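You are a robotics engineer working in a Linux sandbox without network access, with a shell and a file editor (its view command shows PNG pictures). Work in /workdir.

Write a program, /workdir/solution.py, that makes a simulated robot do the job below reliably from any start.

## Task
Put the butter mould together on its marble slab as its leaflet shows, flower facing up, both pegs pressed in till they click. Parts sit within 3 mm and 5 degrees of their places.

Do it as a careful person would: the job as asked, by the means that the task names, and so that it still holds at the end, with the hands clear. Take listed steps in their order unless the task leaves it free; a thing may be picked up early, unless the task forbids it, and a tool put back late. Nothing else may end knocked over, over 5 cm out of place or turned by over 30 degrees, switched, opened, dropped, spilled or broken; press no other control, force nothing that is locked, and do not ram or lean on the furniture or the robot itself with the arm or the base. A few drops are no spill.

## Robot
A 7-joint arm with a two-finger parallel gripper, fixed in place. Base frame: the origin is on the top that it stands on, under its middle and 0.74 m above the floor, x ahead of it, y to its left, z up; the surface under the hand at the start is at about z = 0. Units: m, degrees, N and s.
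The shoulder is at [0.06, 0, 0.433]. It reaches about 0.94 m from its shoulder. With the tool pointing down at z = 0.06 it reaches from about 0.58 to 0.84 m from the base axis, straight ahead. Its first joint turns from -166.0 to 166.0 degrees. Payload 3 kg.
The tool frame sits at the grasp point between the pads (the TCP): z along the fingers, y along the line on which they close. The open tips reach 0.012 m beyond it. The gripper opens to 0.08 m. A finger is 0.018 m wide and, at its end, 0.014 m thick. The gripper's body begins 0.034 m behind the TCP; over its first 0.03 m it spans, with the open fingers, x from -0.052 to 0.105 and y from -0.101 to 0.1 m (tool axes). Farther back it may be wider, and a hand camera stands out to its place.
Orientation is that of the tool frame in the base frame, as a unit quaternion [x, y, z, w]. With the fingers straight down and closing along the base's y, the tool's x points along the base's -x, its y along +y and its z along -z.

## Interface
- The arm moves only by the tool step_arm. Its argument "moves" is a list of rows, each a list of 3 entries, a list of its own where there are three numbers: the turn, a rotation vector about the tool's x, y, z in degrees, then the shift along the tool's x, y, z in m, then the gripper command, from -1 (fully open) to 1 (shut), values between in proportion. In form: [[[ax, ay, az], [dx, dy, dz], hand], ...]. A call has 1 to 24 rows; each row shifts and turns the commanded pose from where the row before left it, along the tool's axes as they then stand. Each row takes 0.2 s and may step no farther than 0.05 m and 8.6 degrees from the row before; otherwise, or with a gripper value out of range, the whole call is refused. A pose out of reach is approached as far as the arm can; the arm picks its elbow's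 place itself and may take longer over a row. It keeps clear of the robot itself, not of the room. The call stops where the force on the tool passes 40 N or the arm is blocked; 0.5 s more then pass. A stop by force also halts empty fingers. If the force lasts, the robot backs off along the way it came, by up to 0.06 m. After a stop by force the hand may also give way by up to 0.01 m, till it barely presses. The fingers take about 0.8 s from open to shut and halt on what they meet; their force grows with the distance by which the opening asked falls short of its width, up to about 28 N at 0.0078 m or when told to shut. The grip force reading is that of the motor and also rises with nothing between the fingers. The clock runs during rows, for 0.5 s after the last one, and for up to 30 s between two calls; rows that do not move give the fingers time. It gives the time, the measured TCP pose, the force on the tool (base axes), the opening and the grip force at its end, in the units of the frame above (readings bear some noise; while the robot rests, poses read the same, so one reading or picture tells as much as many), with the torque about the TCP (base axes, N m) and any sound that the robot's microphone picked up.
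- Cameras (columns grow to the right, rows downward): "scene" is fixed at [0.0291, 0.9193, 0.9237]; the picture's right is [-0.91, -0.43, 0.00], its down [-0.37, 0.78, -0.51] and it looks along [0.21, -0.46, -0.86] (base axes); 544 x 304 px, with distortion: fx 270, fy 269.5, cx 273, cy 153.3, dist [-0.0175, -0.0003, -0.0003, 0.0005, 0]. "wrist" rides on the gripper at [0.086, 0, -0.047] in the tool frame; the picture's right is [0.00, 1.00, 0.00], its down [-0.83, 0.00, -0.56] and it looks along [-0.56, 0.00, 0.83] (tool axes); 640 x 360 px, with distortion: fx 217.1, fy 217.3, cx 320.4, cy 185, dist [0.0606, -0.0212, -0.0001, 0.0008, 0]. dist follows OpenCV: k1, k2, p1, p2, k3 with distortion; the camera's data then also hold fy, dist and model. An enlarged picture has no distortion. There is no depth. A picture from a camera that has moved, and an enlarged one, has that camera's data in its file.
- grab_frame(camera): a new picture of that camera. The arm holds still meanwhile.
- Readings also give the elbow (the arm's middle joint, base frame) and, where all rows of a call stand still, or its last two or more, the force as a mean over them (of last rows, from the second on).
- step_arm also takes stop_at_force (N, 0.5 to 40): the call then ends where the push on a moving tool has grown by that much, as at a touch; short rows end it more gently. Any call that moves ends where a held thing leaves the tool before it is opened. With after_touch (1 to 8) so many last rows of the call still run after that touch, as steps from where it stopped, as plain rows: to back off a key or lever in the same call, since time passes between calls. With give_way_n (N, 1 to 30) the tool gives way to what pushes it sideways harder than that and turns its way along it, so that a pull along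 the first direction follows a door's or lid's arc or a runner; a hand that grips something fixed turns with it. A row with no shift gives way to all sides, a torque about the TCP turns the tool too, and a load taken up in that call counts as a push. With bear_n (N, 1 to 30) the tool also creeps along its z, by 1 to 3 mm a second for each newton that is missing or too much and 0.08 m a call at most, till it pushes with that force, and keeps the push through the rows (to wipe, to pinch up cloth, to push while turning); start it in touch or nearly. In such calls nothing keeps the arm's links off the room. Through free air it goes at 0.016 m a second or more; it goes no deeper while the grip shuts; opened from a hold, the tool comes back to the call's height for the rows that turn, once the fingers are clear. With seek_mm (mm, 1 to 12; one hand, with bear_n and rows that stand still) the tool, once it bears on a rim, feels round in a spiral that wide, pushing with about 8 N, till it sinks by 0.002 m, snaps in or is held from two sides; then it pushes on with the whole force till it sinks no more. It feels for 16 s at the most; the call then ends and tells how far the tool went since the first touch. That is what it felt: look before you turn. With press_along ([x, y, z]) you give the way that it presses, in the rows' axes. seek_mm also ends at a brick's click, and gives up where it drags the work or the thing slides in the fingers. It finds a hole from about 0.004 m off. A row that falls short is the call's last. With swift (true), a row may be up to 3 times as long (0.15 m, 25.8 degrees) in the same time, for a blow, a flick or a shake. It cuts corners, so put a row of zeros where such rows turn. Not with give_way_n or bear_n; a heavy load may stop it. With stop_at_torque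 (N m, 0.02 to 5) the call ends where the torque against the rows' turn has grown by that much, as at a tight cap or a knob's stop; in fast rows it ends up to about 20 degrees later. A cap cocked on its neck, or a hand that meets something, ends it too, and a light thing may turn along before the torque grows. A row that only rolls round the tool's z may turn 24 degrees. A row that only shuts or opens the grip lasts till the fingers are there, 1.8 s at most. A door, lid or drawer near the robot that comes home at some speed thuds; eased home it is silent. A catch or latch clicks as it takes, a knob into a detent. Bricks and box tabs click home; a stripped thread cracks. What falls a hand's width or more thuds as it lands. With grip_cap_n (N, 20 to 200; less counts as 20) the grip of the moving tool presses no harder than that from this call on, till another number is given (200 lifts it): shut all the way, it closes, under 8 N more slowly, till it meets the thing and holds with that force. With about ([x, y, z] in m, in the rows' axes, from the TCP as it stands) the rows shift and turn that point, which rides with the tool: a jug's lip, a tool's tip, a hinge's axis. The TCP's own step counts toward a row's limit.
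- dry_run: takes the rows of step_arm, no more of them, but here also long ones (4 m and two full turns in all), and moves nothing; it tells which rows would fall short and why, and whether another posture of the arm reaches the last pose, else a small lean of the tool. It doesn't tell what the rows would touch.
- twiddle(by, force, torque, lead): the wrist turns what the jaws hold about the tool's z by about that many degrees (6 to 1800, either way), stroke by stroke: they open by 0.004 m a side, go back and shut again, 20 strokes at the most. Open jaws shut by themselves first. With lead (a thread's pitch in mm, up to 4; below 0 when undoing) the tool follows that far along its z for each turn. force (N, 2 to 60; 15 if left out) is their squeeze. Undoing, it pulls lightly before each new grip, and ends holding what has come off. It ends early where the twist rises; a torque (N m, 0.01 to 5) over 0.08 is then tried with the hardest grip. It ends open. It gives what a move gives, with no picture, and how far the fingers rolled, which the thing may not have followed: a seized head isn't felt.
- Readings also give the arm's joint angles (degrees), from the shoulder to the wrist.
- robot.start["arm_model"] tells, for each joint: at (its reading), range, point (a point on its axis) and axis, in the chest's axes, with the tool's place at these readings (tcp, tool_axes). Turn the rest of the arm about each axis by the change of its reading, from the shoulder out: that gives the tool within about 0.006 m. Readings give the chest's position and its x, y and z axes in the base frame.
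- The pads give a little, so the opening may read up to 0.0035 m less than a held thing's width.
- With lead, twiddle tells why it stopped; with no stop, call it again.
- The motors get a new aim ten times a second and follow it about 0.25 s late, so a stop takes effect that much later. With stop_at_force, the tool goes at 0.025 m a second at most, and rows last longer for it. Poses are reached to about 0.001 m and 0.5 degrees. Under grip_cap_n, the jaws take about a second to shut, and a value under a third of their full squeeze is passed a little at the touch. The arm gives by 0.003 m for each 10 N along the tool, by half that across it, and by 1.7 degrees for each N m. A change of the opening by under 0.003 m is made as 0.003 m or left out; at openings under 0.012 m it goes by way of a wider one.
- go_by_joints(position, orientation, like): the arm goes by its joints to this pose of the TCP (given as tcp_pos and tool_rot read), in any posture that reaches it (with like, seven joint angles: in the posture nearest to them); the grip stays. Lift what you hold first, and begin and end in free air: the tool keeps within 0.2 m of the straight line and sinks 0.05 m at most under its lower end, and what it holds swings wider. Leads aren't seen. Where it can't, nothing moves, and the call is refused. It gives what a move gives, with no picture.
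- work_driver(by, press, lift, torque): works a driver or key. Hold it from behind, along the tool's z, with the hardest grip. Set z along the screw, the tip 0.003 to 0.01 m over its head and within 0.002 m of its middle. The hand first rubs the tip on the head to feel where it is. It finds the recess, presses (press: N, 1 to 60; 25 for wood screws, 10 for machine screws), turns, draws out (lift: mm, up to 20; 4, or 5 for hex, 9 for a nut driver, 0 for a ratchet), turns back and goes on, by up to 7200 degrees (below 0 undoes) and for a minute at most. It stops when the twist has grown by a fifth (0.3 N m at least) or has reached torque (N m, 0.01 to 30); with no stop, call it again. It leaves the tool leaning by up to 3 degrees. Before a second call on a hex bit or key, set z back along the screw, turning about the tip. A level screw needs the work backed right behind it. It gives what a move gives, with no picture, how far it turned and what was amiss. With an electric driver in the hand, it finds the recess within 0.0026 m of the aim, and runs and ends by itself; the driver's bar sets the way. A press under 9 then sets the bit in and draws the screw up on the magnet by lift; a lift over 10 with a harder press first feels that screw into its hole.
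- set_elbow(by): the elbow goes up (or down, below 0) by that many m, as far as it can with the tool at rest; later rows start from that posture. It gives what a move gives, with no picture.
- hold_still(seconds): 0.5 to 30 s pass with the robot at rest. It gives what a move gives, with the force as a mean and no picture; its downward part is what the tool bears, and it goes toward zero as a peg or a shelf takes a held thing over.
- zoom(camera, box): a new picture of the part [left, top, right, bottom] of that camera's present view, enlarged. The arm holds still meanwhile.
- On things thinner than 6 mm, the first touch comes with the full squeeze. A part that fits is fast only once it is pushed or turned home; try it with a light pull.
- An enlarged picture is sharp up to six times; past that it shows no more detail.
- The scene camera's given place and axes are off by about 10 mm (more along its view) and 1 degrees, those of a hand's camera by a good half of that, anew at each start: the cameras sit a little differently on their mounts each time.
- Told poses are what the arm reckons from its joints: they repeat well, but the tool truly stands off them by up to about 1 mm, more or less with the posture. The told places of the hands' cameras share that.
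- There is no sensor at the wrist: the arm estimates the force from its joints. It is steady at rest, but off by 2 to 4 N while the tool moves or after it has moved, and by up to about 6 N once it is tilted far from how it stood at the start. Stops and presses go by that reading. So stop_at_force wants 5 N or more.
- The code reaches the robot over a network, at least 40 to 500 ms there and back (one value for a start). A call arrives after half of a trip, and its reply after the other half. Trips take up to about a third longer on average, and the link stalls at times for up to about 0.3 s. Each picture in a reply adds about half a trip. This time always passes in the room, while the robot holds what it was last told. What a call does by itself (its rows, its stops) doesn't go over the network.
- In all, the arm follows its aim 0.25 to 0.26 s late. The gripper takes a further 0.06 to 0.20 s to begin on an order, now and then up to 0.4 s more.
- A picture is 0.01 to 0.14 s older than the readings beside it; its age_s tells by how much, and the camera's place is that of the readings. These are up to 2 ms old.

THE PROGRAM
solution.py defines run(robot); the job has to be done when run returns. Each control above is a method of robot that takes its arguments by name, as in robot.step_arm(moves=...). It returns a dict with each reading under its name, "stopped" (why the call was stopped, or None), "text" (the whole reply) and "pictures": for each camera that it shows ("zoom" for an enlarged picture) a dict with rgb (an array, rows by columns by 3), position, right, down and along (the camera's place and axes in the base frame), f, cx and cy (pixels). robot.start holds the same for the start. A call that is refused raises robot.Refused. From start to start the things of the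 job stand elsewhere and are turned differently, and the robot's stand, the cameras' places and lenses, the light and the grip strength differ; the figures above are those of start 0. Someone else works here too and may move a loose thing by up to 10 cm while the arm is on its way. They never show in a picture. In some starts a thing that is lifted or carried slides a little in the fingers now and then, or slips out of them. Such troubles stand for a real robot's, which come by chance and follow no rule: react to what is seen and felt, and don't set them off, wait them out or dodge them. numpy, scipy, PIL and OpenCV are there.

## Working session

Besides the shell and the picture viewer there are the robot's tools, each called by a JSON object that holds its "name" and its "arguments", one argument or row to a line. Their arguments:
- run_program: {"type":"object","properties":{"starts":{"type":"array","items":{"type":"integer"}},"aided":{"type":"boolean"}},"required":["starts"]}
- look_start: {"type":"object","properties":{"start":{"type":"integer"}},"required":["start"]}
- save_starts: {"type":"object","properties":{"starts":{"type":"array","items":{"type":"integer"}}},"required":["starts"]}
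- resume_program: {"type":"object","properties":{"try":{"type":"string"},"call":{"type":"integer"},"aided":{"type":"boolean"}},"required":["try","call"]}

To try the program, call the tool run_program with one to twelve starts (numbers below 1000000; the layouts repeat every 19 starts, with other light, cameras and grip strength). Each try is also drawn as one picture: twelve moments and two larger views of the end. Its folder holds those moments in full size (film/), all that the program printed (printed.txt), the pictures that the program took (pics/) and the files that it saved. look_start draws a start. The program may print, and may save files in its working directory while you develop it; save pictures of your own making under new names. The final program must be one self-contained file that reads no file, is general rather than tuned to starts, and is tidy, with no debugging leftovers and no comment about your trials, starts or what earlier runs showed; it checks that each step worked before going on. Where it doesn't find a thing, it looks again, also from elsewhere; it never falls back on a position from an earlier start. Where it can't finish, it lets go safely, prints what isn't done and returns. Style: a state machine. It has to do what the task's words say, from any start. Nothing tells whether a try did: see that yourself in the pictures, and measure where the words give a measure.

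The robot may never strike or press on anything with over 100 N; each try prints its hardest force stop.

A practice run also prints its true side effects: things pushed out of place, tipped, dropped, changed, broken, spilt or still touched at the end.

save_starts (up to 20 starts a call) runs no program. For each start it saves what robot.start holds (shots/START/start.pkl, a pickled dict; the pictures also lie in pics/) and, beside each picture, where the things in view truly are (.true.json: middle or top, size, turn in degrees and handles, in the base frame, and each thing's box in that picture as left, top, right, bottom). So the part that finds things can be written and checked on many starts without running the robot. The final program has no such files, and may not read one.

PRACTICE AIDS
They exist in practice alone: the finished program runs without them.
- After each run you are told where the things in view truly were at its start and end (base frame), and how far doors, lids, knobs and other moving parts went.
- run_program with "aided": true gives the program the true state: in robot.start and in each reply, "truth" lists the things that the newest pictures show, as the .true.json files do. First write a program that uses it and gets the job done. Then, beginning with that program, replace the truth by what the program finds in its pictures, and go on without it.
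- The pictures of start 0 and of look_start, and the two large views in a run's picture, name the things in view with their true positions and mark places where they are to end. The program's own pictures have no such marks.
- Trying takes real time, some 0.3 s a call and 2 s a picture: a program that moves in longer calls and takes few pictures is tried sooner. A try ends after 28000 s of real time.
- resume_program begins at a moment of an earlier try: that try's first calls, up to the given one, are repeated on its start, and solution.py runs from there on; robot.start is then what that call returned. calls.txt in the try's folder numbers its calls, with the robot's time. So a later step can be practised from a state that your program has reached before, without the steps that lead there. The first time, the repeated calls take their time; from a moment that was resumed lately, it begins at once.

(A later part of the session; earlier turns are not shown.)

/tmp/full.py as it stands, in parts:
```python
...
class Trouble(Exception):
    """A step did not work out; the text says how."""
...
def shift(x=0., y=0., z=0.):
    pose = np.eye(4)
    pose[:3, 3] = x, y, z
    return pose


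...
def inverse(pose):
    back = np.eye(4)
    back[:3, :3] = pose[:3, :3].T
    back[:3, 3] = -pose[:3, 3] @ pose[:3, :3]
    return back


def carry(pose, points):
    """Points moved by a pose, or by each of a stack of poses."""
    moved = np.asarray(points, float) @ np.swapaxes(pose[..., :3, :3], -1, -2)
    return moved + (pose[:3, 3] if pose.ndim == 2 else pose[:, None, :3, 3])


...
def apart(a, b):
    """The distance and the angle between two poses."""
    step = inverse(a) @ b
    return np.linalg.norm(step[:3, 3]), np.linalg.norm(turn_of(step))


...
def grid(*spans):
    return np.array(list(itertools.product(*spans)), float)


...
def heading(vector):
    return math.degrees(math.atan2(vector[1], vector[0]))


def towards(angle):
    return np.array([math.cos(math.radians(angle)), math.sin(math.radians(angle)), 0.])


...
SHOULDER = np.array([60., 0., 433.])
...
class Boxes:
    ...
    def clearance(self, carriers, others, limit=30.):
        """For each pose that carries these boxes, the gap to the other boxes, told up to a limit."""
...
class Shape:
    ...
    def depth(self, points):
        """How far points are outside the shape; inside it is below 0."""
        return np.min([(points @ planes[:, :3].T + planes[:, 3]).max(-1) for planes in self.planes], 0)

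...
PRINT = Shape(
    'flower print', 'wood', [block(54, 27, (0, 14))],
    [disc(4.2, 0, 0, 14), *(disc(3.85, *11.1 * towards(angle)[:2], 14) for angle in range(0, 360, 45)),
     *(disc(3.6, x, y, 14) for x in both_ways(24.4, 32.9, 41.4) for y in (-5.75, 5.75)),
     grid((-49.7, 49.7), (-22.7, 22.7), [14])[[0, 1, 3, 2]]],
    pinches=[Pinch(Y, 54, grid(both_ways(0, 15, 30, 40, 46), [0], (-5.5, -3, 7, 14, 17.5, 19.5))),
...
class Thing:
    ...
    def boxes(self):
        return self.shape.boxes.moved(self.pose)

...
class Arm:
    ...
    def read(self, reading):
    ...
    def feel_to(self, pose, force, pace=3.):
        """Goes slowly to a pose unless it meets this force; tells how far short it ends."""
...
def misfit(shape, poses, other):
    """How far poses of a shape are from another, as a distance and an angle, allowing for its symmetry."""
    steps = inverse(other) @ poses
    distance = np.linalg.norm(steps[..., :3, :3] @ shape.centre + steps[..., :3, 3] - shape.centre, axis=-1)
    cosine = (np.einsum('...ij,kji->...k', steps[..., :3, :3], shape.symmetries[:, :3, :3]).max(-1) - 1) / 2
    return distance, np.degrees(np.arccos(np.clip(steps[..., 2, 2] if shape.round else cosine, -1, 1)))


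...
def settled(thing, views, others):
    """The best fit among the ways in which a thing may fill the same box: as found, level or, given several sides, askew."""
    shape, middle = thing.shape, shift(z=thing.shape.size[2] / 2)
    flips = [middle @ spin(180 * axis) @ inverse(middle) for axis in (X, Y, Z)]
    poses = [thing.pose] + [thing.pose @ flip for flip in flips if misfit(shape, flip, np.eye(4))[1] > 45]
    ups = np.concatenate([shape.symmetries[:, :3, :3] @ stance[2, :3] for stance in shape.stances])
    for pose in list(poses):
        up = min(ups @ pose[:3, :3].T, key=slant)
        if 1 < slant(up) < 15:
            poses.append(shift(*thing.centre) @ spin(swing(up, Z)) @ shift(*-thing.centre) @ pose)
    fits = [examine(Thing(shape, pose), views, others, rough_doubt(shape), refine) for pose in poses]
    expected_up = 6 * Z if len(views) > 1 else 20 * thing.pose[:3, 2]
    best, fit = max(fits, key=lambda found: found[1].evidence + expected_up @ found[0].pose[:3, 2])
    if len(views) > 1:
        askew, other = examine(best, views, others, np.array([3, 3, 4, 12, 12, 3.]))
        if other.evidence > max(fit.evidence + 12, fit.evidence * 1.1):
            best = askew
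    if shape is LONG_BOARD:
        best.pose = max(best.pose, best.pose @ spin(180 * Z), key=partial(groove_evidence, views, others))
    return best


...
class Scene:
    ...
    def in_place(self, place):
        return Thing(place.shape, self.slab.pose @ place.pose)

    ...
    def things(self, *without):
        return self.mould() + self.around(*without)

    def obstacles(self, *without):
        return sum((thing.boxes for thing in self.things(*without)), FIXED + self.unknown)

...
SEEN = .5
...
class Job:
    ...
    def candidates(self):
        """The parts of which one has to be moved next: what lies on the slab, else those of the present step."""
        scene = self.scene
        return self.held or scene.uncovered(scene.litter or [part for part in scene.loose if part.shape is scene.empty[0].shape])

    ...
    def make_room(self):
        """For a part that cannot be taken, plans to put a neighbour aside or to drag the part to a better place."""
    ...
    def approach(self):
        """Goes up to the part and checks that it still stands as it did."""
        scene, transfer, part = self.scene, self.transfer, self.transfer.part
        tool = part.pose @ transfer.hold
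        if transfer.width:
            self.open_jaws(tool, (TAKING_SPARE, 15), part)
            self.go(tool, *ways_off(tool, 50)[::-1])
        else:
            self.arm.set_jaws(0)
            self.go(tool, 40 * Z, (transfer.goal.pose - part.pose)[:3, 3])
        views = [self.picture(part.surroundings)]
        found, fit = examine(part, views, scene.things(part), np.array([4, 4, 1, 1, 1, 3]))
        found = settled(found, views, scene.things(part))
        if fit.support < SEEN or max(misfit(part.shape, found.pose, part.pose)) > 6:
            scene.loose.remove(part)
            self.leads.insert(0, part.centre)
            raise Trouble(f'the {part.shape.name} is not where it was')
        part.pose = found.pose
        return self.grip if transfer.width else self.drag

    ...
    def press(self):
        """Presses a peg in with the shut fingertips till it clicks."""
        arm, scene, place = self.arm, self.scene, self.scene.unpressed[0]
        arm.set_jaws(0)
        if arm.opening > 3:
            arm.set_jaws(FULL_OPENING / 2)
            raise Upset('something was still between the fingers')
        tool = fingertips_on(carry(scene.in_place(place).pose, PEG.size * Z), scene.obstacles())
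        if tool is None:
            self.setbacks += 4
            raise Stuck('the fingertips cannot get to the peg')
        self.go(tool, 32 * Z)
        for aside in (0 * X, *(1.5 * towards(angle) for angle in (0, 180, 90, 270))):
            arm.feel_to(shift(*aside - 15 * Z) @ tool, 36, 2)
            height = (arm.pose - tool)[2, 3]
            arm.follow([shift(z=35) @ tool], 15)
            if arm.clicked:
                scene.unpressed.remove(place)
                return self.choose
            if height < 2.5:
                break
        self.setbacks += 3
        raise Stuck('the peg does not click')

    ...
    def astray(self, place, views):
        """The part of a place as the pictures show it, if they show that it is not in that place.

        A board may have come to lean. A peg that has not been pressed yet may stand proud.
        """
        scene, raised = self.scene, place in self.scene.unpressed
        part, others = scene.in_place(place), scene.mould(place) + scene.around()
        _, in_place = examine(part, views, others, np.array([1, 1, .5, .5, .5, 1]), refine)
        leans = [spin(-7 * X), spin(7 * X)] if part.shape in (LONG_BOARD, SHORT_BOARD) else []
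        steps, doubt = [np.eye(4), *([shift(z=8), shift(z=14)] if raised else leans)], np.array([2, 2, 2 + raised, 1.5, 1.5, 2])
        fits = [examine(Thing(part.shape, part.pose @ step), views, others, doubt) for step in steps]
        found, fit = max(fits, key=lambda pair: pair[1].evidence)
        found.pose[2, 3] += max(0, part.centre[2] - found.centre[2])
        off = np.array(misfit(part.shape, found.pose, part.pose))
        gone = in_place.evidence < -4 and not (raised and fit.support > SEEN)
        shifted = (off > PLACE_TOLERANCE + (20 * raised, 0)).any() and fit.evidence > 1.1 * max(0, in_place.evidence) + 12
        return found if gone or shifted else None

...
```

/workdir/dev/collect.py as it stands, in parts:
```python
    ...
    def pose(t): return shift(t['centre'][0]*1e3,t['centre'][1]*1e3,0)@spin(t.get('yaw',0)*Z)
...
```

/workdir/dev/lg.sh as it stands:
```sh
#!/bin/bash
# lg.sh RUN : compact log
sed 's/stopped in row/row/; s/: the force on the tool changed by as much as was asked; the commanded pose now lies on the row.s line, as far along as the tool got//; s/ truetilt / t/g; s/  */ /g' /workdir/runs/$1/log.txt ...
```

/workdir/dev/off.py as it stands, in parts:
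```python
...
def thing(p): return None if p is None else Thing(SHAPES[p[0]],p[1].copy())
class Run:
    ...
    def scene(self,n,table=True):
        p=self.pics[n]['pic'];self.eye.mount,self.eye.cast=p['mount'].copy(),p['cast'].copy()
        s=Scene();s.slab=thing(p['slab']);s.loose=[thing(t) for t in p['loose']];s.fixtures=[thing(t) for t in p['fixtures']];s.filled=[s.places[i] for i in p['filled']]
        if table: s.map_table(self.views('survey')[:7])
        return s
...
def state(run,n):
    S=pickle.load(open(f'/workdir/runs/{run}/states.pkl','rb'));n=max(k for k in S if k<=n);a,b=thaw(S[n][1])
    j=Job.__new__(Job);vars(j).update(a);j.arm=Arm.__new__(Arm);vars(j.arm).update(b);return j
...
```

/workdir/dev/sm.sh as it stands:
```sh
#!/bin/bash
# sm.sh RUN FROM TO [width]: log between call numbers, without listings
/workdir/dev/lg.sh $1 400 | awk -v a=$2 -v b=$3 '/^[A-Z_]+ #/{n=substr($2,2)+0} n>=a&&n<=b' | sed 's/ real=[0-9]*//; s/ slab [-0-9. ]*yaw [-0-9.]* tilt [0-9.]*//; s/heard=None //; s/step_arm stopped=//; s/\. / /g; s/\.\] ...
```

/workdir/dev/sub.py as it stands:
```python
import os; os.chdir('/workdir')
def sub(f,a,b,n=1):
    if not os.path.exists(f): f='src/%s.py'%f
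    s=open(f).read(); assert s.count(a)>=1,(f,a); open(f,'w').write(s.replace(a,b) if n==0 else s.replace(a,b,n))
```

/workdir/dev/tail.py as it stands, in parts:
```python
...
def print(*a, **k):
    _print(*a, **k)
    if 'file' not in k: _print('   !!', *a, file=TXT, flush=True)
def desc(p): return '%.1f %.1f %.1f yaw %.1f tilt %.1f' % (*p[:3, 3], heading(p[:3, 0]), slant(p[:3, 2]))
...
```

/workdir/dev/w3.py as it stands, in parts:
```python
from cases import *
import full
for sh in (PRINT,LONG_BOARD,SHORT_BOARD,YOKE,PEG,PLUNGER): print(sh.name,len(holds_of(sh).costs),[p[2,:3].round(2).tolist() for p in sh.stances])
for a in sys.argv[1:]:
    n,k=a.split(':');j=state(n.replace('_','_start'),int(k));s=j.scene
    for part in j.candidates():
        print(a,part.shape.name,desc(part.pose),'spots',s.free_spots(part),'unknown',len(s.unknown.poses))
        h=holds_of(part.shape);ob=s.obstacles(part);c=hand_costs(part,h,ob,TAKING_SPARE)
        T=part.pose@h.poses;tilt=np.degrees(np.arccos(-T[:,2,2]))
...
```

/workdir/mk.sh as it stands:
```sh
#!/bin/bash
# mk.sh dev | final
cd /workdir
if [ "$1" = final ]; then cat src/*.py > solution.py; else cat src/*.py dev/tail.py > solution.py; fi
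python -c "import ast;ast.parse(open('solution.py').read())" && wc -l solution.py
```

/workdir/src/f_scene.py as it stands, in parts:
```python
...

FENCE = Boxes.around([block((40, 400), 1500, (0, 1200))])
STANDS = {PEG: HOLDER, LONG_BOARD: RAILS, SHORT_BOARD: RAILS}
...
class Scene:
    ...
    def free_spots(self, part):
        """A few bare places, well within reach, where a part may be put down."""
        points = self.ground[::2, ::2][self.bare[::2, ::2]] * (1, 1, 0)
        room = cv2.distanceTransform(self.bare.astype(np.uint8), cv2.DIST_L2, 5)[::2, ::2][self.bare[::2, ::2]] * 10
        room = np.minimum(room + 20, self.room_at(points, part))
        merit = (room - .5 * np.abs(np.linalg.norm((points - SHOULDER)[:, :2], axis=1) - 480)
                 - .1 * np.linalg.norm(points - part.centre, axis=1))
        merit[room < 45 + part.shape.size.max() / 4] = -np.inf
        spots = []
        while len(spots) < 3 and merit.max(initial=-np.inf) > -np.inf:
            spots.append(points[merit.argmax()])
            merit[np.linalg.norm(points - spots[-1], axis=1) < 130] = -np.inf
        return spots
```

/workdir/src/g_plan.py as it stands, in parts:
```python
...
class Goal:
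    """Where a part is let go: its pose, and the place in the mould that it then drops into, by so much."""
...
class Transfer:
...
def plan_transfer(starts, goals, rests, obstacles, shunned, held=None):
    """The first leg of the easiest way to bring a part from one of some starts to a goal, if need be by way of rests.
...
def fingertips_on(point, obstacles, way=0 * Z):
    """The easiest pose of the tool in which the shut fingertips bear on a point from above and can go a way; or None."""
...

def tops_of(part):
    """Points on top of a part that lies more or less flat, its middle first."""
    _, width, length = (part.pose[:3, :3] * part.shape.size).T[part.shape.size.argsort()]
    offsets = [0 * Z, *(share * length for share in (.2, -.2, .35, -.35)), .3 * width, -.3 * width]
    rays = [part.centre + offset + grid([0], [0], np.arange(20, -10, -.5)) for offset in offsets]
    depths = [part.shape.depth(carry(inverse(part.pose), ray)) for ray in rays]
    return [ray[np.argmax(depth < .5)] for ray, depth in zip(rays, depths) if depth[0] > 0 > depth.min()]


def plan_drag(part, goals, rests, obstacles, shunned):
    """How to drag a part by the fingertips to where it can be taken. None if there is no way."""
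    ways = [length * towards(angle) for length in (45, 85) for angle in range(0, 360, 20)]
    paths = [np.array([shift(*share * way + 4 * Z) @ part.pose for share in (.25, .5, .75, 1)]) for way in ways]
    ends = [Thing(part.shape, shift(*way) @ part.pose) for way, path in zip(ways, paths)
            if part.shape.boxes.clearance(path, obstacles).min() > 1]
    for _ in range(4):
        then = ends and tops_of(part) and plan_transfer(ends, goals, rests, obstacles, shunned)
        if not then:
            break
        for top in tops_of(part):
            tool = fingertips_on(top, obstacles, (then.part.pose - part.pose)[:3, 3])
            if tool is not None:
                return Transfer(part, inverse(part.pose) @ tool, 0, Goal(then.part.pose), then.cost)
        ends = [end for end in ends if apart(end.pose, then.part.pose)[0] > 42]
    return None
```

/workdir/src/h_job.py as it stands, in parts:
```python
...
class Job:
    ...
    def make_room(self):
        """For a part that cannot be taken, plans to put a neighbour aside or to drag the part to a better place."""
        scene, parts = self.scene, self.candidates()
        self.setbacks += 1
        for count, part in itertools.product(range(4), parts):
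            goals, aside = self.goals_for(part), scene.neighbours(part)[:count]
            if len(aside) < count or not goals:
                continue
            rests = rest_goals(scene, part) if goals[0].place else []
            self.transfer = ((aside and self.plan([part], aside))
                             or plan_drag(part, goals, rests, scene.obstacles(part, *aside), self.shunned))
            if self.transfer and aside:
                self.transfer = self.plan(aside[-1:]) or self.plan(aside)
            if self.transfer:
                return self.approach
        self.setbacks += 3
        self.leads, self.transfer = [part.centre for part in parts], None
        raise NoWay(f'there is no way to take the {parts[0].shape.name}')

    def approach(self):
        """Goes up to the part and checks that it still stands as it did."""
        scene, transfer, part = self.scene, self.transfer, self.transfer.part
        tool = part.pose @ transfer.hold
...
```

```bash
cd /workdir/dev; cat > /tmp/e.py <<'EOF'
from sub import sub
sub('h_job','gone = in_place.evidence < -4 and not (raised and fit.support > SEEN)','gone = fit.support < SEEN + .05 if raised else in_place.evidence < -4')
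sub('d_vision_find','expected_up = 6 * Z if len(views) > 1 else 20 * thing.pose[:3, 2]','expected_up = (30 if shape is PRINT else 6) * Z if len(views) > 1 else 20 * thing.pose[:3, 2]')
sub('h_job','''        if fit.support < SEEN or max(misfit(part.shape, found.pose, part.pose)) > 6:
''','''        far, angle = misfit(part.shape, found.pose, part.pose)
        if part.shape is PRINT and found.support > SEEN + .2 and far < 6 and angle > 150:
            part.pose = found.pose
            raise Trouble('seen from close by, the flower print lies the other way up')
        if fit.support < SEEN or max(far, angle) > 6:
''')
sub('h_job','''        for aside in (0 * X, *(1.5 * towards(angle) for angle in (0, 180, 90, 270))):
            arm.feel_to(shift(*aside - 15 * Z) @ tool, 36, 2)
''','''        for aside in (0 * X, *(1.5 * towards(angle) for angle in (0, 180, 90, 270))):
            arm.feel_to(shift(*aside - 15 * Z) @ tool, *((39, 4) if aside.any() else (36, 2)))
''')
EOF
PYTHONPATH=/workdir/dev python /tmp/e.py; ./sm.sh 036_start120 60 130 | head -70; OMP_NUM_THREADS=1 python w3.py 036_120:88; grep -n "PRESS" -A4 ../runs/036_start1[12]*/log.txt | grep "step_arm" | cut -c1-250 | sed 's/stopped in row//; s/: the force on the tool changed by as much as was asked; the commanded pose now lies on the row.s line, as far along as the tool got//' | head -30
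```

```text
INSERT #66 t=182
 ends [-0.5 0.3 0.2] q [ 65 49 -0 107 -7 33 -18]
 check flower print [ 0.1 0.6 -0 ] 0.0 0.9 215 215 
 plan long board cost 0.4 hold [-15 0 66] tilt 0 w 12 drop 0.0 seat q [ 70 71 1 58 -2 51 -18] [ 64 36 1 130 -1 14 -24]
APPROACH #70 t=189
 long board 309.3 736.6 7.5 yaw 89.5 tilt 0.2 [err [-0.8 -1.4 -0.5] -0 t0]
 width 11.9 q [ 69 71 3 58 -4 51 -17]
 !! FORCED DROP long board 324.7 756.0 89.8 yaw 89.4 tilt 4.4
 !! bring: forced
SEARCH #82 t=205
 long board 369.3 736.7 8.3 yaw -90.4 tilt 7.3 [err [ 0.3 -0.3 -0 ] -0 t8]
 long board 327.3 756.2 10.1 yaw 89.6 tilt 30.5 [err [-0.9 -0 -0.3] -0 t31]
 short board 248.3 682.5 8.0 yaw 89.6 tilt 0.2 [err [-0.6 -0.5 -0 ] -0 t0]
 short board 249.2 792.4 8.1 yaw 89.5 tilt 0.1 [err [-0.7 -0.6 0.1] -1 t0]
 yoke 279.9 179.2 7.5 yaw 0.0 tilt 0.2 [err [-0.1 -0.8 -0.5] 0 t0]
 yoke 279.9 129.6 7.5 yaw 0.1 tilt 0.9 [err [-0.1 -0.6 -0.5] 0 t0]
 peg 370.3 128.2 6.1 yaw -82.2 tilt 0.5 [err [ 0.3 -1.4 -1.4] 0 t0]
 peg 370.7 179.2 7.4 yaw -19.7 tilt 0.5 [err [ 0.3 -0.7 -0.1] 0 t0]
 plunger 354.8 276.3 7.5 yaw 90.0 tilt 0.0 [err [-0.2 -0.7 -0.5] 0 t0]
MAKE_ROOM #88 t=213
 !! make_room: there is no way to take the long board
SEARCH #88 t=213
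 long board 368.5 736.8 8.3 yaw -90.4 tilt 8.0 [err [-0 -0.3 -0.1] -0 t8]
 long board 327.5 756.2 10.1 yaw 89.6 tilt 30.5 [err [-0.8 -0 -0.3] -0 t31]
 short board 249.4 792.7 8.0 yaw 89.4 tilt 0.2 [err [-0.6 -0.5 -0 ] -1 t0]
 short board 248.6 682.6 7.6 yaw 89.6 tilt 0.1 [err [-0.4 -0.5 -0.4] -0 t0]
 yoke 279.9 179.2 7.5 yaw 0.0 tilt 0.2 [err [-0.1 -0.8 -0.5] 0 t0]
 yoke 279.9 129.6 7.5 yaw 0.1 tilt 0.9 [err [-0.1 -0.6 -0.5] 0 t0]
 peg 370.3 128.2 6.1 yaw -82.2 tilt 0.5 [err [ 0.3 -1.4 -1.4] 0 t0]
 peg 370.7 179.2 7.4 yaw -19.7 tilt 0.5 [err [ 0.3 -0.7 -0.1] 0 t0]
 plunger 354.8 276.3 7.5 yaw 90.0 tilt 0.0 [err [-0.2 -0.7 -0.5] 0 t0]
MAKE_ROOM #94 t=252
 !! make_room: there is no way to take the long board
SEARCH #94 t=252
 long board 368.0 736.7 8.7 yaw -90.4 tilt 8.3 [err [-0.3 -0.4 0.3] -0 t8]
 long board 327.4 756.1 10.2 yaw 89.6 tilt 30.5 [err [-0.9 -0.1 -0.1] -0 t31]
 short board 248.8 682.4 8.1 yaw 89.5 tilt 0.2 [err [-0.3 -0.6 0.1] -1 t0]
 short board 249.5 792.3 8.4 yaw 89.4 tilt 0.1 [err [-0.5 -0.8 0.4] -1 t0]
 yoke 279.9 179.2 7.5 yaw 0.0 tilt 0.2 [err [-0.1 -0.8 -0.5] 0 t0]
 yoke 279.9 129.6 7.5 yaw 0.1 tilt 0.9 [err [-0.1 -0.6 -0.5] 0 t0]
 peg 370.3 128.2 6.1 yaw -82.2 tilt 0.5 [err [ 0.3 -1.4 -1.4] 0 t0]
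 peg 370.7 179.2 7.4 yaw -19.7 tilt 0.5 [err [ 0.3 -0.7 -0.1] 0 t0]
 plunger 354.8 276.3 7.5 yaw 90.0 tilt 0.0 [err [-0.2 -0.7 -0.5] 0 t0]
MAKE_ROOM #101 t=292
 !! make_room: there is no way to take the long board
SEARCH #101 t=292
 long board 367.9 736.7 8.6 yaw -90.4 tilt 8.4 [err [-0.4 -0.4 0.2] -0 t8]
 long board 327.2 756.0 10.7 yaw 89.6 tilt 30.3 [err [-1.2 -0.1 0.4] -0 t31]
 short board 248.4 682.3 7.9 yaw 89.7 tilt 0.1 [err [-0.6 -0.6 -0.1] -0 t0]
 short board 249.3 792.4 8.3 yaw 89.4 tilt 0.1 [err [-0.7 -0.7 0.3] -1 t0]
 yoke 279.9 179.2 7.5 yaw 0.0 tilt 0.2 [err [-0.1 -0.8 -0.5] 0 t0]
 yoke 279.9 129.6 7.5 yaw 0.1 tilt 0.9 [err [-0.1 -0.6 -0.5] 0 t0]
 peg 370.3 128.2 6.1 yaw -82.2 tilt 0.5 [err [ 0.3 -1.4 -1.4] 0 t0]
 peg 370.7 179.2 7.4 yaw -19.7 tilt 0.5 [err [ 0.3 -0.7 -0.1] 0 t0]
 plunger 354.8 276.3 7.5 yaw 90.0 tilt 0.0 [err [-0.2 -0.7 -0.5] 0 t0]
MAKE_ROOM #107 t=331
 !! make_room: there is no way to take the long board
SEARCH #107 t=331
 long board 367.8 736.6 8.5 yaw -90.4 tilt 8.6 [err [-0.3 -0.5 0.1] -0 t8]
 long board 327.6 756.0 10.1 yaw 89.6 tilt 30.4 [err [-0.7 -0.1 -0.3] -0 t31]
 short board 248.8 682.3 8.0 yaw 89.7 tilt 0.1 [err [-0.2 -0.7 0 ] -0 t0]
 short board 249.7 792.1 8.2 yaw 89.5 tilt 0.2 [err [-0.4 -0.8 0.2] -0 t0]
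 yoke 279.9 179.2 7.5 yaw 0.0 tilt 0.2 [err [-0.1 -0.8 -0.5] 0 t0]
 yoke 279.9 129.6 7.5 yaw 0.1 tilt 0.9 [err [-0.1 -0.6 -0.5] 0 t0]
 peg 370.3 128.2 6.1 yaw -82.2 tilt 0.5 [err [ 0.3 -1.4 -1.4] 0 t0]
 peg 370.7 179.2 7.4 yaw -19.7 tilt 0.5 [err [ 0.3 -0.7 -0.1] 0 t0]
 plunger 354.8 276.3 7.5 yaw 90.0 tilt 0.0 [err [-0.2 -0.7 -0.5] 0 t0]
MAKE_ROOM #115 t=371
 !! make_room: there is no way to take the long board
SEARCH #115 t=371
flower print 2280 [[0.0, 0.0, 1.0], [1.0, 0.0, 0.0], [0.0, 1.0, 0.0], [0.0, 0.0, -1.0]]
long board 1274 [[0.0, 0.0, 1.0], [1.0, 0.0, 0.0], [0.0, -1.0, 0.0], [0.0, 1.0, 0.0], [-1.0, 0.0, 0.0], [0.0, 0.0, -1.0]]
short board 2378 [[0.0, 0.0, 1.0], [1.0, 0.0, 0.0], [0.0, -1.0, 0.0]]
yoke 2514 [[0.0, 0.0, 1.0], [1.0, 0.0, 0.0], [0.0, 1.0, 0.0], [0.0, 0.0, -1.0]]
peg 3404 [[1.0, -0.0, 0.07], [0.0, 0.0, -1.0]]
plunger 2354 [[0.0, 0.0, 1.0], [0.0, 0.98, -0.19], [0.88, 0.0, -0.48], [0.0, 0.0, -1.0]]
036_120:88 long board 327.3 756.2 10.1 yaw 89.6 tilt 30.5 spots [array([ 80, 490,   0]), array([ 20, 610,   0]), array([ 20, 370,   0])] unknown 33
 hand ok 0 tilts (array([], dtype=float64), array([], dtype=int64))
 arm ok 0 (array([], dtype=float64), array([], dtype=int64))
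 plan None 1.2753374576568604
../runs/036_start114/log.txt-384-   #473 step_arm stopped= 21 heard=None f=[-0.4, 0.0, -0.7] tcp=[254.  
../runs/036_start114/log.txt-385-   #475 step_arm stopped= 24 heard=snap f=[-0.7, 0.3, 2.2] tcp=[255.5 3
../runs/036_start117/log.txt-213-   #261 step_arm stopped= 23 heard=snap f=[-1.0, -0.7, 6.9] tcp=[376.6 
../runs/036_start117/log.txt-260-   #329 step_arm stopped= 23 heard=snap f=[0.0, -0.5, 3.5] tcp=[ 272.2 
../runs/036_start118/log.txt-251-   #299 step_arm stopped= 24 heard=snap f=[-1.7, -0.3, 3.1] tcp=[ 433.4
../runs/036_start118/log.txt-275-   #335 step_arm stopped= 24 heard=snap f=[0.7, 0.2, 1.3] tcp=[301.4 -1
../runs/036_start122/log.txt-227-   #291 step_arm stopped= 24 heard=snap f=[0.6, -1.2, 1.9] tcp=[281.3 4
../runs/036_start122/log.txt-258-   #349 step_arm stopped= 24 heard=snap f=[-0.4, -0.4, 0.0] tcp=[293.8 
../runs/036_start123/log.txt-242-   #274 step_arm stopped= 24: the force on the tool passed its limit at 43 N (the readings are from after the stop); the commanded pose is now the measured one heard=snap f=[0.6, 0.4, 3.0] tcp=[368.3 -72
../runs/036_start123/log.txt-262-   #304 step_arm stopped= 24 heard=snap f=[-1.9, 0.0, 2.5] tcp=[ 242.3 
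../runs/036_start125/log.txt-249-   #301 step_arm stopped= 23 heard=snap f=[-0.2, -0.9, 3.0] tcp=[309.4 
../runs/036_start125/log.txt-268-   #328 step_arm stopped= 24 heard=snap f=[0.4, -0.1, 2.3] tcp=[295.1 4
../runs/036_start128/log.txt-319-   #360 step_arm stopped= 23 heard=snap f=[0.6, 1.4, -0.7] tcp=[198.3 3
../runs/036_start128/log.txt-340-   #392 step_arm stopped= 24 heard=snap f=[1.1, 2.4, 0.0] tcp=[362.4 29
```

```bash
cd /workdir/dev; python - <<'EOF'
from sub import sub
s=open('src/g_plan.py').read()
i=s.index('def tops_of(part):')
s=s[:i]+'''def tops_of(part):
    """A few points on top of a part where it is more or less level, those near its middle first."""
    _, width, length = (part.pose[:3, :3] * part.shape.size).T[part.shape.size.argsort()]
    offsets = [a * length + b * width for b in (0, .3, -.3, .45, -.45) for a in (0, .2, -.2, .35, -.35)]
    rays = [part.centre + offset + grid([0], [0], np.arange(25, -10, -.5)) for offset in offsets]
    depths = [part.shape.depth(carry(inverse(part.pose), ray)) for ray in rays]
    hits = [(ray, depth, np.argmax(depth < .5)) for ray, depth in zip(rays, depths) if depth[0] > 3 and depth.min() < 0]
    return [ray[i] for ray, depth, i in hits if depth[i - 4] - depth[i] > 1.4][:8]


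def drag_ends(part, obstacles):
    """The part at the places to which it may be dragged without meeting other things."""
    lengthwise = heading(part.pose[:3, part.shape.size.argmax()])
    ways = [length * towards(lengthwise + angle) for length in (45, 85) for angle in range(0, 360, 18)]
    paths = [np.array([shift(*share * way + 4 * Z) @ part.pose for share in (0, .25, .5, .75, 1)]) for way in ways]
    gaps = [part.shape.boxes.clearance(path, obstacles) for path in paths]
    return [Thing(part.shape, shift(*way) @ part.pose) for way, gap in zip(ways, gaps) if gap[1:].min() > min(1, gap[0] - 1.5)]


def drag_to(part, end, obstacles):
    """How the fingertips drag a part to an end. None if there is no way."""
    for top in tops_of(part):
        tool = fingertips_on(top, obstacles, (end.pose - part.pose)[:3, 3])
        if tool is not None:
            return Transfer(part, inverse(part.pose) @ tool, 0, Goal(end.pose), 0)
    return None


def plan_drag(part, goals, rests, obstacles, shunned):
    """How to drag a part to where it can be taken. None if there is no way."""
    ends = drag_ends(part, obstacles) if tops_of(part) else []
    for _ in range(4):
        then = ends and plan_transfer(ends, goals, rests, obstacles, shunned)
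        if not then:
            break
        if transfer := drag_to(part, then.part, obstacles):
            return transfer
        ends = [end for end in ends if apart(end.pose, then.part.pose)[0] > 42]
    return None


def plan_nudge(part, obstacles, random):
    """How to drag a part anywhere, by preference to where the arm reaches well, so that it comes to lie differently."""
    def awkwardness(end):
        return abs(np.linalg.norm((end.centre - SHOULDER)[:2]) - EASY_REACH) + random.uniform(0, 60)

    ends = sorted(drag_ends(part, obstacles), key=awkwardness)[:6]
    return next(filter(None, (drag_to(part, end, obstacles) for end in ends)), None)
'''
open('src/g_plan.py','w').write(s)
sub('f_scene',"axis=1) - 480)","axis=1) - EASY_REACH)")
sub('f_scene',"FENCE = Boxes","EASY_REACH = 480.\nFENCE = Boxes")
sub('h_job','''        self.setbacks += 3
        self.leads, self.transfer = [part.centre for part in parts], None
''','''        self.setbacks += 3
        for part in parts:
            self.transfer = plan_nudge(part, scene.obstacles(part), self.random)
            if self.transfer:
                return self.approach
        self.leads = [part.centre for part in parts]
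''')
EOF
cat > x2.py <<'EOF'
from cases import *
for a in sys.argv[1:]:
    n,k=a.split(':');j=state(n.replace('_','_start'),int(k));s=j.scene
    for part in j.candidates():
        ob=s.obstacles(part);E=drag_ends(part,ob)
        print(a,part.shape.name,desc(part.pose),'tops',np.array(tops_of(part)).round().tolist(),'ends',[(e.pose-part.pose)[:2,3].round().tolist() for e in E])
        t0=time.time();t=plan_nudge(part,ob,j.random);print(' nudge',t and ((t.goal.pose-part.pose)[:2,3],desc(part.pose@t.hold)),time.time()-t0)
    t0=time.time()
    try: r=j.make_room();t=j.transfer;print(' room',r.__name__,t.part.shape.name,t.width,(t.goal.pose-t.part.pose)[:2,3],desc(t.part.pose@t.hold),j.setbacks,time.time()-t0)
    except Trouble as e: print(e)
EOF
grep -h -m1 -c MAKE_ROOM ../runs/03[3-6]*/log.txt >/dev/null; L=$(for f in ../runs/03[2-6]*/log.txt; do r=$(basename $(dirname $f)); grep -m1 '^MAKE_ROOM' $f | sed "s/MAKE_ROOM #\([0-9]*\).*/${r/_start/_}:\1/"; done); echo $L; OMP_NUM_THREADS=1 python x2.py $L 2>&1 | cut -c1-420
```

```text
034_77:43 034_78:329 034_81:57 034_83:383 034_86:122 034_91:199 035_100:367 035_110:58 035_89:101 035_96:42 036_120:88 036_130:59
034_77:43 flower print 197.5 -65.8 7.8 yaw 89.8 tilt 1.3 tops [[198.0, -66.0, 22.0], [198.0, -44.0, 22.0], [198.0, -88.0, 21.0], [198.0, -28.0, 23.0], [197.0, -104.0, 21.0], [181.0, -66.0, 22.0], [181.0, -44.0, 22.0], [181.0, -88.0, 22.0]] ends [[-36.0, 27.0], [-43.0, 14.0], [-45.0, 0.0], [-43.0, -14.0], [-36.0, -26.0], [36.0, -27.0], [36.0, 26.0]]
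 nudge None 2.6498730182647705
 room approach plunger 26 [-312.28  535.72] 292.7 -66.0 88.0 yaw 150.1 tilt 159.6 2 8.352274656295776
034_78:329 short board 191.9 508.2 30.7 yaw 105.8 tilt 89.7 tops [[194.0, 543.0, 63.0], [195.0, 557.0, 63.0], [193.0, 529.0, 63.0], [196.0, 567.0, 63.0], [193.0, 519.0, 63.0], [194.0, 543.0, 63.0], [195.0, 557.0, 63.0], [193.0, 529.0, 63.0]] ends [[3.0, 45.0], [-11.0, 44.0], [-24.0, 38.0], [-35.0, 29.0], [-42.0, 17.0], [-45.0, 3.0], [-44.0, -11.0], [-38.0, -24.0], [-29.0, -35.0], [-17.0, -42.0], [-3.0, -45.0], [11.0,
 nudge (array([-54.1 , -65.56]), '194.0 543.0 74.8 yaw 60.0 tilt 180.0') 0.3007700443267822
 room approach short board 0 [-41.86  16.51] 194.0 543.0 74.8 yaw -0.0 tilt 180.0 18 2.5198991298675537
034_81:57 flower print 258.0 -22.7 7.4 yaw 90.1 tilt 0.3 tops [[258.0, -23.0, 21.0], [258.0, -1.0, 21.0], [258.0, -44.0, 22.0], [258.0, 15.0, 21.0], [258.0, -61.0, 22.0], [242.0, -23.0, 21.0], [242.0, -1.0, 21.0], [242.0, -44.0, 22.0]] ends [[-36.0, 26.0], [-43.0, 14.0], [-45.0, -0.0], [-43.0, -14.0], [-36.0, -27.0], [-81.0, 26.0], [-85.0, -0.0], [-81.0, -26.0]]
 nudge (array([-36.45,  26.39]), '258.0 -1.1 33.3 yaw 15.0 tilt 180.0') 0.13413238525390625
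 room approach plunger 26 [-284.73  499.6 ] 325.2 -29.7 87.1 yaw -30.6 tilt 169.6 3 5.175992965698242
034_83:383 peg 419.3 -171.9 17.8 yaw 106.4 tilt 92.1 tops [[350.0, -192.0, 19.0], [330.0, -198.0, 23.0], [370.0, -186.0, 20.0], [385.0, -182.0, 21.0], [350.0, -193.0, 20.0], [330.0, -198.0, 24.0], [370.0, -187.0, 20.0], [386.0, -182.0, 21.0]] ends [[-43.0, -13.0], [-37.0, -25.0], [-27.0, -36.0], [-15.0, -42.0], [-1.0, -45.0], [13.0, -43.0], [25.0, -37.0], [36.0, -27.0], [45.0, -1.0], [-81.0, -24.0], [-70.0, -48.0], [
 nudge (array([ 24.14, -81.5 ]), '350.0 -192.4 31.2 yaw -150.0 tilt 180.0') 0.11731958389282227
 room approach peg 0 [ -2.22 -84.97] 350.0 -192.4 31.2 yaw -150.0 tilt 180.0 13 6.014786243438721
034_86:122 long board 521.3 96.7 23.0 yaw -136.5 tilt 89.7 tops [[547.0, 69.0, 30.0], [518.0, 42.0, 30.0], [577.0, 97.0, 30.0], [497.0, 21.0, 30.0], [598.0, 117.0, 30.0], [564.0, 52.0, 30.0], [535.0, 25.0, 30.0], [593.0, 80.0, 30.0]] ends [[31.0, -33.0], [40.0, -22.0], [44.0, -8.0], [45.0, 6.0], [41.0, 19.0], [33.0, 31.0], [22.0, 40.0], [8.0, 44.0], [-6.0, 45.0], [-19.0, 41.0], [-31.0, 33.0], [84.0, 11.0], [77.0, 37.
 nudge (array([-5.84, 44.62]), '547.5 69.1 41.6 yaw -60.0 tilt 180.0') 0.1314537525177002
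 room approach long board 0 [76.75 36.54] 547.5 69.1 41.6 yaw 105.0 tilt 180.0 7 2.9072980880737305
034_91:199 yoke 15.6 -393.5 27.3 yaw -52.0 tilt 179.6 tops [[16.0, -394.0, 15.0], [29.0, -411.0, 16.0], [2.0, -377.0, 15.0], [39.0, -423.0, 16.0], [-7.0, -364.0, 15.0], [16.0, -394.0, 16.0], [29.0, -411.0, 16.0], [2.0, -377.0, 15.0]] ends [[28.0, -35.0], [-37.0, 25.0], [-43.0, 12.0], [-45.0, -2.0], [-42.0, -15.0], [-35.0, -28.0], [-25.0, -37.0], [-12.0, -43.0], [2.0, -45.0], [15.0, -42.0], [52.0, -67.0], [-70.0, 48.0
 nudge (array([-23.48, -81.69]), '15.7 -393.6 27.5 yaw 150.0 tilt 180.0') 0.12209725379943848
 room approach yoke 0 [-79.89 -29.02] 15.7 -393.6 27.5 yaw 30.0 tilt 180.0 7 2.6820013523101807
035_100:367 peg 360.2 -108.4 15.4 yaw 3.3 tilt 92.7 tops [[432.0, -104.0, 16.0], [453.0, -103.0, 20.0], [411.0, -106.0, 17.0], [396.0, -106.0, 18.0], [454.0, -109.0, 18.0], [453.0, -97.0, 18.0]] ends [[45.0, 3.0], [42.0, 16.0], [35.0, 28.0], [24.0, 38.0], [-38.0, 24.0], [-44.0, 11.0], [-45.0, -3.0], [85.0, 5.0], [79.0, 31.0], [66.0, 54.0], [72.0, -46.0], [82.0, -22.0]]
 nudge (array([41.94, 16.32]), '411.4 -98.7 30.3 yaw 90.0 tilt 170.0') 1.252000331878662
 room approach peg 0 [-37.85  24.33] 434.1 -97.8 29.3 yaw 75.0 tilt 170.0 8 5.193702459335327
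035_110:58 flower print 167.6 -279.6 16.0 yaw -103.0 tilt 19.5 tops [[165.0, -279.0, 30.0], [160.0, -300.0, 30.0], [170.0, -258.0, 30.0], [157.0, -316.0, 30.0], [174.0, -242.0, 30.0], [180.0, -282.0, 36.0], [175.0, -304.0, 36.0], [185.0, -261.0, 35.0]] ends [[10.0, 44.0], [-4.0, 45.0], [-18.0, 41.0], [-30.0, 34.0], [-39.0, 23.0], [19.0, 83.0], [-7.0, 85.0], [-33.0, 78.0], [-56.0, 64.0]]
 nudge (array([-29.55,  33.94]), '165.3 -279.1 42.1 yaw 45.0 tilt 180.0') 0.11525964736938477
 room approach flower print 0 [-55.82  64.1 ] 165.3 -279.1 42.1 yaw -45.0 tilt 180.0 3 2.0898005962371826
035_89:101 long board 534.9 9.2 8.1 yaw -135.1 tilt 2.2 tops [[533.0, 11.0, 87.0], [505.0, -18.0, 86.0], [562.0, 39.0, 87.0], [484.0, -39.0, 86.0], [583.0, 60.0, 87.0], [533.0, 11.0, 86.0], [505.0, -17.0, 86.0], [561.0, 39.0, 86.0]] ends [[32.0, 32.0], [13.0, -84.0], [38.0, -76.0], [60.0, -60.0], [76.0, -39.0], [84.0, -13.0], [60.0, 60.0], [-38.0, 76.0], [-76.0, 39.0]]
 nudge (array([31.88, 31.76]), '533.2 10.7 98.5 yaw 135.0 tilt 180.0') 0.273761510848999
 room approach short board 10 [ -9.46 272.84] 409.3 57.5 72.3 yaw -135.0 tilt 179.7 2 4.646362543106079
035_96:42 flower print 198.2 -67.8 8.1 yaw 90.0 tilt 0.3 tops [[198.0, -68.0, 22.0], [198.0, -46.0, 22.0], [198.0, -89.0, 22.0], [198.0, -30.0, 22.0], [198.0, -106.0, 22.0], [182.0, -68.0, 22.0], [182.0, -46.0, 22.0], [182.0, -89.0, 22.0]] ends [[-36.0, 26.0], [-43.0, 14.0], [-45.0, -0.0], [-43.0, -14.0], [-36.0, -26.0], [36.0, -26.0], [36.0, 26.0]]
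 nudge None 1.9285399913787842
 room approach plunger 26 [-312.99  537.65] 293.2 -67.7 87.8 yaw 150.1 tilt 159.9 2 8.611106157302856
036_120:88 long board 327.3 756.2 10.1 yaw 89.6 tilt 30.5 tops [[364.0, 756.0, 79.0], [365.0, 796.0, 79.0], [364.0, 716.0, 79.0], [365.0, 826.0, 79.0], [364.0, 686.0, 79.0]] ends [[0.0, 45.0], [-0.0, -45.0], [1.0, 85.0]]
 nudge (array([ -0.29, -45.  ]), '362.3 755.3 94.0 yaw 15.0 tilt 135.0') 0.11782193183898926
 room approach long board 0 [ -0.29 -45.  ] 362.3 755.3 94.0 yaw 15.0 tilt 135.0 10 14.922780275344849
036_130:59 flower print 168.9 -201.1 7.3 yaw 44.8 tilt 0.7 tops [[169.0, -201.0, 21.0], [184.0, -186.0, 21.0], [153.0, -216.0, 21.0], [196.0, -174.0, 22.0], [142.0, -228.0, 21.0], [157.0, -190.0, 21.0], [173.0, -174.0, 21.0], [142.0, -205.0, 21.0]] ends [[7.0, 44.0], [-7.0, 44.0], [-20.0, 40.0], [-32.0, 32.0], [-40.0, 21.0], [-44.0, 7.0], [-13.0, 84.0], [-38.0, 76.0], [-60.0, 60.0], [-76.0, 39.0]]
 nudge (array([-31.7 ,  31.94]), '167.6 -196.9 35.7 yaw -75.0 tilt 160.0') 0.07677698135375977
 room approach flower print 0 [-44.42   7.21] 168.8 -201.1 33.4 yaw -90.0 tilt 180.0 3 2.9687535762786865
```

```bash
cd /workdir/dev; python - <<'EOF'
from sub import sub
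sub('g_plan',"for share in (0, .25, .5, .75, 1)]) for way in ways]","for share in np.linspace(0, 1, 11)]) for way in ways]")
EOF
./sm.sh 036_start130 120 235 220 | head -70; grep -n "check" ../runs/036_start130/log.txt | sed -n 1,30p
```

```text
 check flower print [-0.3 -0.6 0 ] 0.3 0.94 242 218 
 plan long board cost 0.5 hold [ 0 0 66] tilt 1 w 12 drop 0.0 seat q [ 6 36 -1 132 -4 11 -32] [-20 26 -0 162 -1 -8 -64]
APPROACH #123 t=309
 long board 562.7 45.4 7.6 yaw -139.0 tilt 0.1 [err [ 1.8 0.4 -0.4] 0 t0]
 width 12.0 q [ 5 36 0 131 -1 12 -35]
ALIGN #134 t=326
 #136 sup 0.91 0.85 d0.09 off [ 1.4 -0.9 45.8] [-0.2 -0.3 -0.5] hold [-0.1 -0.2 65.1] 0.3 [err [ 2.5 0.5 -0.4] -0 t0] [err [ 1.8 0.7 -0.2] 0 t0]
 #139 sup 0.92 0.83 d0.13 off [ 0.3 0.3 24.8] [-0.1 0.2 -0 ] hold [-0.1 -0.3 65.2] 0.2 [err [ 2 0.5 -0.2] 0 t0] [err [ 2.1 0.8 -0 ] 0 t0]
 #142 sup 0.91 0.84 d0.12 off [ 0.2 0.5 11.5] [ 0.2 -0.1 -0 ] hold [-0.1 -0.3 65.2] 0.2 [err [ 2.3 0.7 -0.5] 0 t0] [err [ 2.2 0.9 -0 ] 0 t0]
INSERT #142 t=334
 ends [ 0.2 0.7 -0.3] q [-19 27 -2 162 -5 -9 -60]
 check long board [ 0.5 0.4 -0 ] 0.2 0.78 104 104 
 check flower print [-0.6 -0.2 0.2] 0.3 0.9 105 90 
 plan long board cost 1.2 hold [ 0 0 66] tilt 20 w 12 drop 0.0 seat q [ 14 37 -1 125 -13 37 -16] [ 0 23 -14 160 -55 14 -2]
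APPROACH #146 t=341
 long board 523.1 90.3 7.7 yaw 41.0 tilt 0.0 [err [ 2.1 0.3 -0.3] -0 t0]
 width 11.8 q [ 14 37 -2 126 -14 36 -15]
ALIGN #156 t=358
 #158 sup 0.85 0.83 d0.11 off [ 1.3 0.1 45.3] [-0.1 0.3 -0.3] hold [-0.7 0.2 65.4] 19.8 [err [1.8 0.4 0.1] -0 t0] [err [ 1.8 0.2 -0.2] 0 t0]
 #161 sup 0.85 0.85 d0.11 off [-0.1 0.2 24.9] [-0.1 -0 -0.2] hold [-0.7 0.2 65.5] 19.7 [err [ 2.5 0.4 -0.7] -0 t0] [err [ 1.8 0.4 -0.5] 0 t0]
 #164 sup 0.89 0.84 d0.10 off [ 0.1 -0.2 11.7] [-0.1 -0.1 -0.2] hold [-0.7 0.2 65.4] 19.8 [err [ 1.7 0.4 -0.8] -0 t0] [err [ 1.5 0.6 -0.5] 0 t0]
INSERT #164 t=365
 #165 row 5 f=[-1.0, 0.0, -0.7] tcp=[321.9 -61.7 80.9] w=12.0 q=[ 0 23 -14 160 -56 13 -2]
 ends [ 0.3 -0.3 0.4] q [ 0 23 -14 160 -56 13 -2]
 check long board [ 0.1 -0.1 0.2] 0.2 0.73 86 86 
 check long board [0 1 0.2] 0.2 0.91 137 136 
 check flower print [-0.1 -0.3 -0 ] 0.7 0.73 55 53 
 plan short board cost 1.0 hold [ 0 0 58] tilt 2 w 10 drop 0.0 seat q [ 21 37 -1 132 -5 10 -16] [ -7 26 -0 161 -1 -8 38]
APPROACH #168 t=373
 short board 525.7 172.6 7.8 yaw 41.1 tilt 0.3 [err [ 2.5 1.5 -0.2] 0 t0]
 width 10.1 q [ 18 37 2 132 -4 10 -18]
ALIGN #179 t=389
 #181 sup 0.95 0.83 d0.08 off [-0.4 0.1 95.7] [ 0 0.4 -0.1] hold [ 0.4 0.1 57.5] 0.3 [err [ 1.5 -0.2 -0.2] -0 t0] [err [ 1.7 -0.3 0.1] 0 t0]
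 #184 sup 0.92 0.85 d0.06 off [-0.2 -0.4 75.7] [ 0.2 -0.1 -0.1] hold [ 0.6 0.1 57.4] 0.4 [err [ 1.2 -0.7 -0.3] -0 t0] [err [ 1.9 -0.4 -0 ] 0 t0]
 #187 sup 0.92 0.85 d0.06 off [-0.2 -0.4 75.7] [ 0.2 -0.1 -0.1] hold [ 0.6 0.1 57.4] 0.4 [err [ 1.2 -0.7 -0.4] -0 t0] [err [ 1.9 -0.4 -0.1] 0 t0]
 #190 sup 0.94 0.86 d0.06 off [ 0.8 -0.4 76.3] [-0.3 0.1 -0.1] hold [ 0.6 0.1 57.4] 0.3 [err [ 1.4 -0.2 0.4] -0 t0] [err [ 2.1 -0.3 -0 ] 0 t0]
INSERT #190 t=400
 #192 row 2 f=[-3.0, 3.0, 0.5] tcp=[390 -44.2 81.3] w=10.1 q=[ -7 26 -0 162 1 -8 37]
 ends [0.6 0.5 0.3] q [ -7 26 -0 162 1 -8 37]
 check short board [ 0.1 -0 0.3] 0.5 0.97 93 80 
 check long board [0.2 0.5 0.1] 0.2 0.85 194 193 
 check long board [-0.1 0.2 -0 ] 0.2 0.95 189 190 
 check flower print [-0.8 -0.3 -0 ] 0.6 0.89 90 64 
 plan short board cost 1.2 hold [ 0 0 58] tilt 21 w 10 drop 0.0 seat q [ 19 32 -3 139 -19 29 -6] [-34 23 5 160 12 17 4]
APPROACH #195 t=412
 short board 441.0 99.5 8.2 yaw 41.0 tilt 1.1 [err [1.7 0.5 0.1] -0 t0]
 width 10.1 q [ 16 32 -0 138 -16 30 -10]
ALIGN #206 t=429
 #208 sup 0.92 0.78 d0.07 off [ 2.5 -0 96.6] [ 0.2 -1.3 0.2] hold [-0.8 0.1 57 ] 21.1 [err [ 1.9 -0.9 -0.1] 0 t1] [err [ 1.6 -0.7 0.3] -0 t0]
 #211 sup 0.95 0.78 d0.07 off [-1.5 0.3 75.5] [-0.2 1.3 -0.3] hold [-0.4 0.1 57.3] 19.8 [err [ 1.1 -0.1 -0.2] -0 t0] [err [ 1.4 -0.7 0.5] -0 t0]
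 #214 sup 0.92 0.79 d0.07 off [ 0.1 -0.4 76.6] [ 0.2 0.2 -0.2] hold [-0.3 0.1 57.3] 19.5 [err [ 1.2 -0.1 -0.2] -0 t1] [err [ 1.5 -0.6 0.3] -0 t0]
INSERT #214 t=436
 #216 row 2 f=[-1.3, 1.5, -0.9] tcp=[ 303.2 -128.6 81.3] w=10.1 q=[-26 22 0 160 21 17 -2]
 ends [ 0.1 -0 0.2] q [-26 22 0 160 21 17 -2]
 check short board [ 1.6 -0.2 0.3] 0.3 0.93 111 94 
 check short board [0 0 0] 0.0 0.0 0 0 
 check long board [0.3 0.1 0.4] 0.4 0.95 234 233 
 check long board [ 0.3 -0.1 0.4] 8.3 0.95 119 -57 ASTRAY
INSPECT #219 t=448
 check short board [ 1.2 -0.7 0.6] 0.4 0.81 98 91 
 check short board [-1.2 0.2 0.3] 0.3 0.66 59 51 
 check long board [-0.4 0.3 0 ] 0.3 0.77 298 293 
 check long board [ 0.5 -0.1 0.4] 8.3 0.78 314 126 ASTRAY
 !! inspect: a long board is not in its place
 plan short board cost 0.4 hold [ 0 0 58] tilt 0 w 10 drop 0.0 rest 380.0 330.0 0.0 yaw 45.9 tilt 0.0 q [ -7 26 -0 162 -1 -8 -142] [ 46 36 0 138 0 5 0]
APPROACH #225 t=459
 short board 390.4 -43.9 24.7 yaw 134.9 tilt 0.6 [err [1.3 0.5 0.7] -0 t0]
 width 10.1 q [ -6 26 -2 162 -3 -8 -140]
101:   check flower print [-0.3 -0.6  0. ] 0.3 0.94 242 218 
117:   check long board [ 0.5  0.4 -0. ] 0.2 0.78 104 104 
118:   check flower print [-0.6 -0.2  0.2] 0.3 0.9 105 90 
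136:   check long board [ 0.1 -0.1  0.2] 0.2 0.73 86 86 
137:   check long board [0.  1.  0.2] 0.2 0.91 137 136 
138:   check flower print [-0.1 -0.3 -0. ] 0.7 0.73 55 53 
157:   check short board [ 0.1 -0.   0.3] 0.5 0.97 93 80 
158:   check long board [0.2 0.5 0.1] 0.2 0.85 194 193 
159:   check long board [-0.1  0.2 -0. ] 0.2 0.95 189 190 
160:   check flower print [-0.8 -0.3 -0. ] 0.6 0.89 90 64 
178:   check short board [ 1.6 -0.2  0.3] 0.3 0.93 111 94 
179:   check short board [0. 0. 0.] 0.0 0.0 0 0 
180:   check long board [0.3 0.1 0.4] 0.4 0.95 234 233 
181:   check long board [ 0.3 -0.1  0.4] 8.3 0.95 119 -57 ASTRAY
183:   check short board [ 1.2 -0.7  0.6] 0.4 0.81 98 91 
184:   check short board [-1.2  0.2  0.3] 0.3 0.66 59 51 
185:   check long board [-0.4  0.3  0. ] 0.3 0.77 298 293 
186:   check long board [ 0.5 -0.1  0.4] 8.3 0.78 314 126 ASTRAY
234:   check long board [-0.3  0.2  0.2] 0.3 0.79 106 105 
235:   check long board [ 0.5 -1.2  0. ] 1.1 0.89 144 145 
236:   check flower print [-0.2 -0.5 -0. ] 0.6 0.84 89 94 
252:   check short board [-0.3 -3.9  1.2] 3.8 0.93 85 84 
253:   check long board [0.3 0.  0.6] 0.6 0.94 179 178 
254:   check long board [-0.4 -0.2  0.1] 0.4 0.87 202 203 
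255:   check flower print [-0.8 -0.3  0. ] 0.9 0.86 85 68 
270:   check short board [-0.   0.2  0.5] 0.2 0.97 111 110 
271:   check short board [0. 0. 0.] 0.0 0.0 0 0 
272:   check long board [-0.1  0.5  0.6] 0.7 0.96 211 211 
273:   check long board [ 0.1 -0.1  0.3] 0.2 0.94 237 237 
274:   check flower print [ 0.7 -0.  -0. ] 0.6 0.85 141 103 
```

```bash
cd /workdir; mkdir -p /tmp/mock; ./mk.sh dev; OMP_NUM_THREADS=1 python dev/mock.py 036_start120 88 2>&1 | cut -c1-200 | tail; grep -n "^PRESS" runs/036_start117/log.txt; OMP_NUM_THREADS=1 python dev/mock.py 036_start117 258 press 2>&1 | cut -c1-200 | tail -8; cat dev/lint.py | head -30; cp -r src bak/src_037
```

```text
2457 solution.py
picture wanted
SEARCH #0 t=0 real=0

212:PRESS #258 t=542 real=2218
259:PRESS #325 t=699 real=2771
press: the peg does not click
picture wanted
PRESS #0 t=0 real=0
   !! press: the peg does not click
INSPECT #4 t=0 real=0

import ast,builtins,sys,re,collections
src=open(sys.argv[1] if len(sys.argv)>1 else '/workdir/solution.py').read();tree=ast.parse(src)
defined=set(dir(builtins));attrs=set();used=collections.Counter();uattr=collections.Counter();tops=[]
for n in ast.walk(tree):
    if isinstance(n,(ast.FunctionDef,ast.ClassDef)): defined.add(n.name);attrs.add(n.name);tops.append(n.name)
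    elif isinstance(n,ast.arg): defined.add(n.arg)
    elif isinstance(n,ast.Name):
        if isinstance(n.ctx,ast.Store): defined.add(n.id);attrs.add(n.id);tops.append(n.id)
        else: used[n.id]+=1
    elif isinstance(n,ast.alias): defined.add((n.asname or n.name));tops.append(n.asname or n.name)
    elif isinstance(n,ast.ExceptHandler) and n.name: defined.add(n.name)
    elif isinstance(n,ast.Attribute):
        if isinstance(n.ctx,ast.Store): attrs.add(n.attr);tops.append(n.attr)
        else: uattr[n.attr]+=1
print('undefined',[u for u in used if u not in defined])
print('unused',sorted({t for t in tops if not used[t] and not uattr[t] and not t.startswith('_')}))
own={n.attr for n in ast.walk(tree) if isinstance(n,ast.Attribute) and re.search(r'(self|scene|arm|transfer|goal|view|eye|fit|hull|shape|part|place)$',ast.unparse(n.value))}
print('odd attrs',sorted(own-attrs))
print('long lines',[i+1 for i,l in enumerate(src.split('\n')) if len(l)>135][:30])
```

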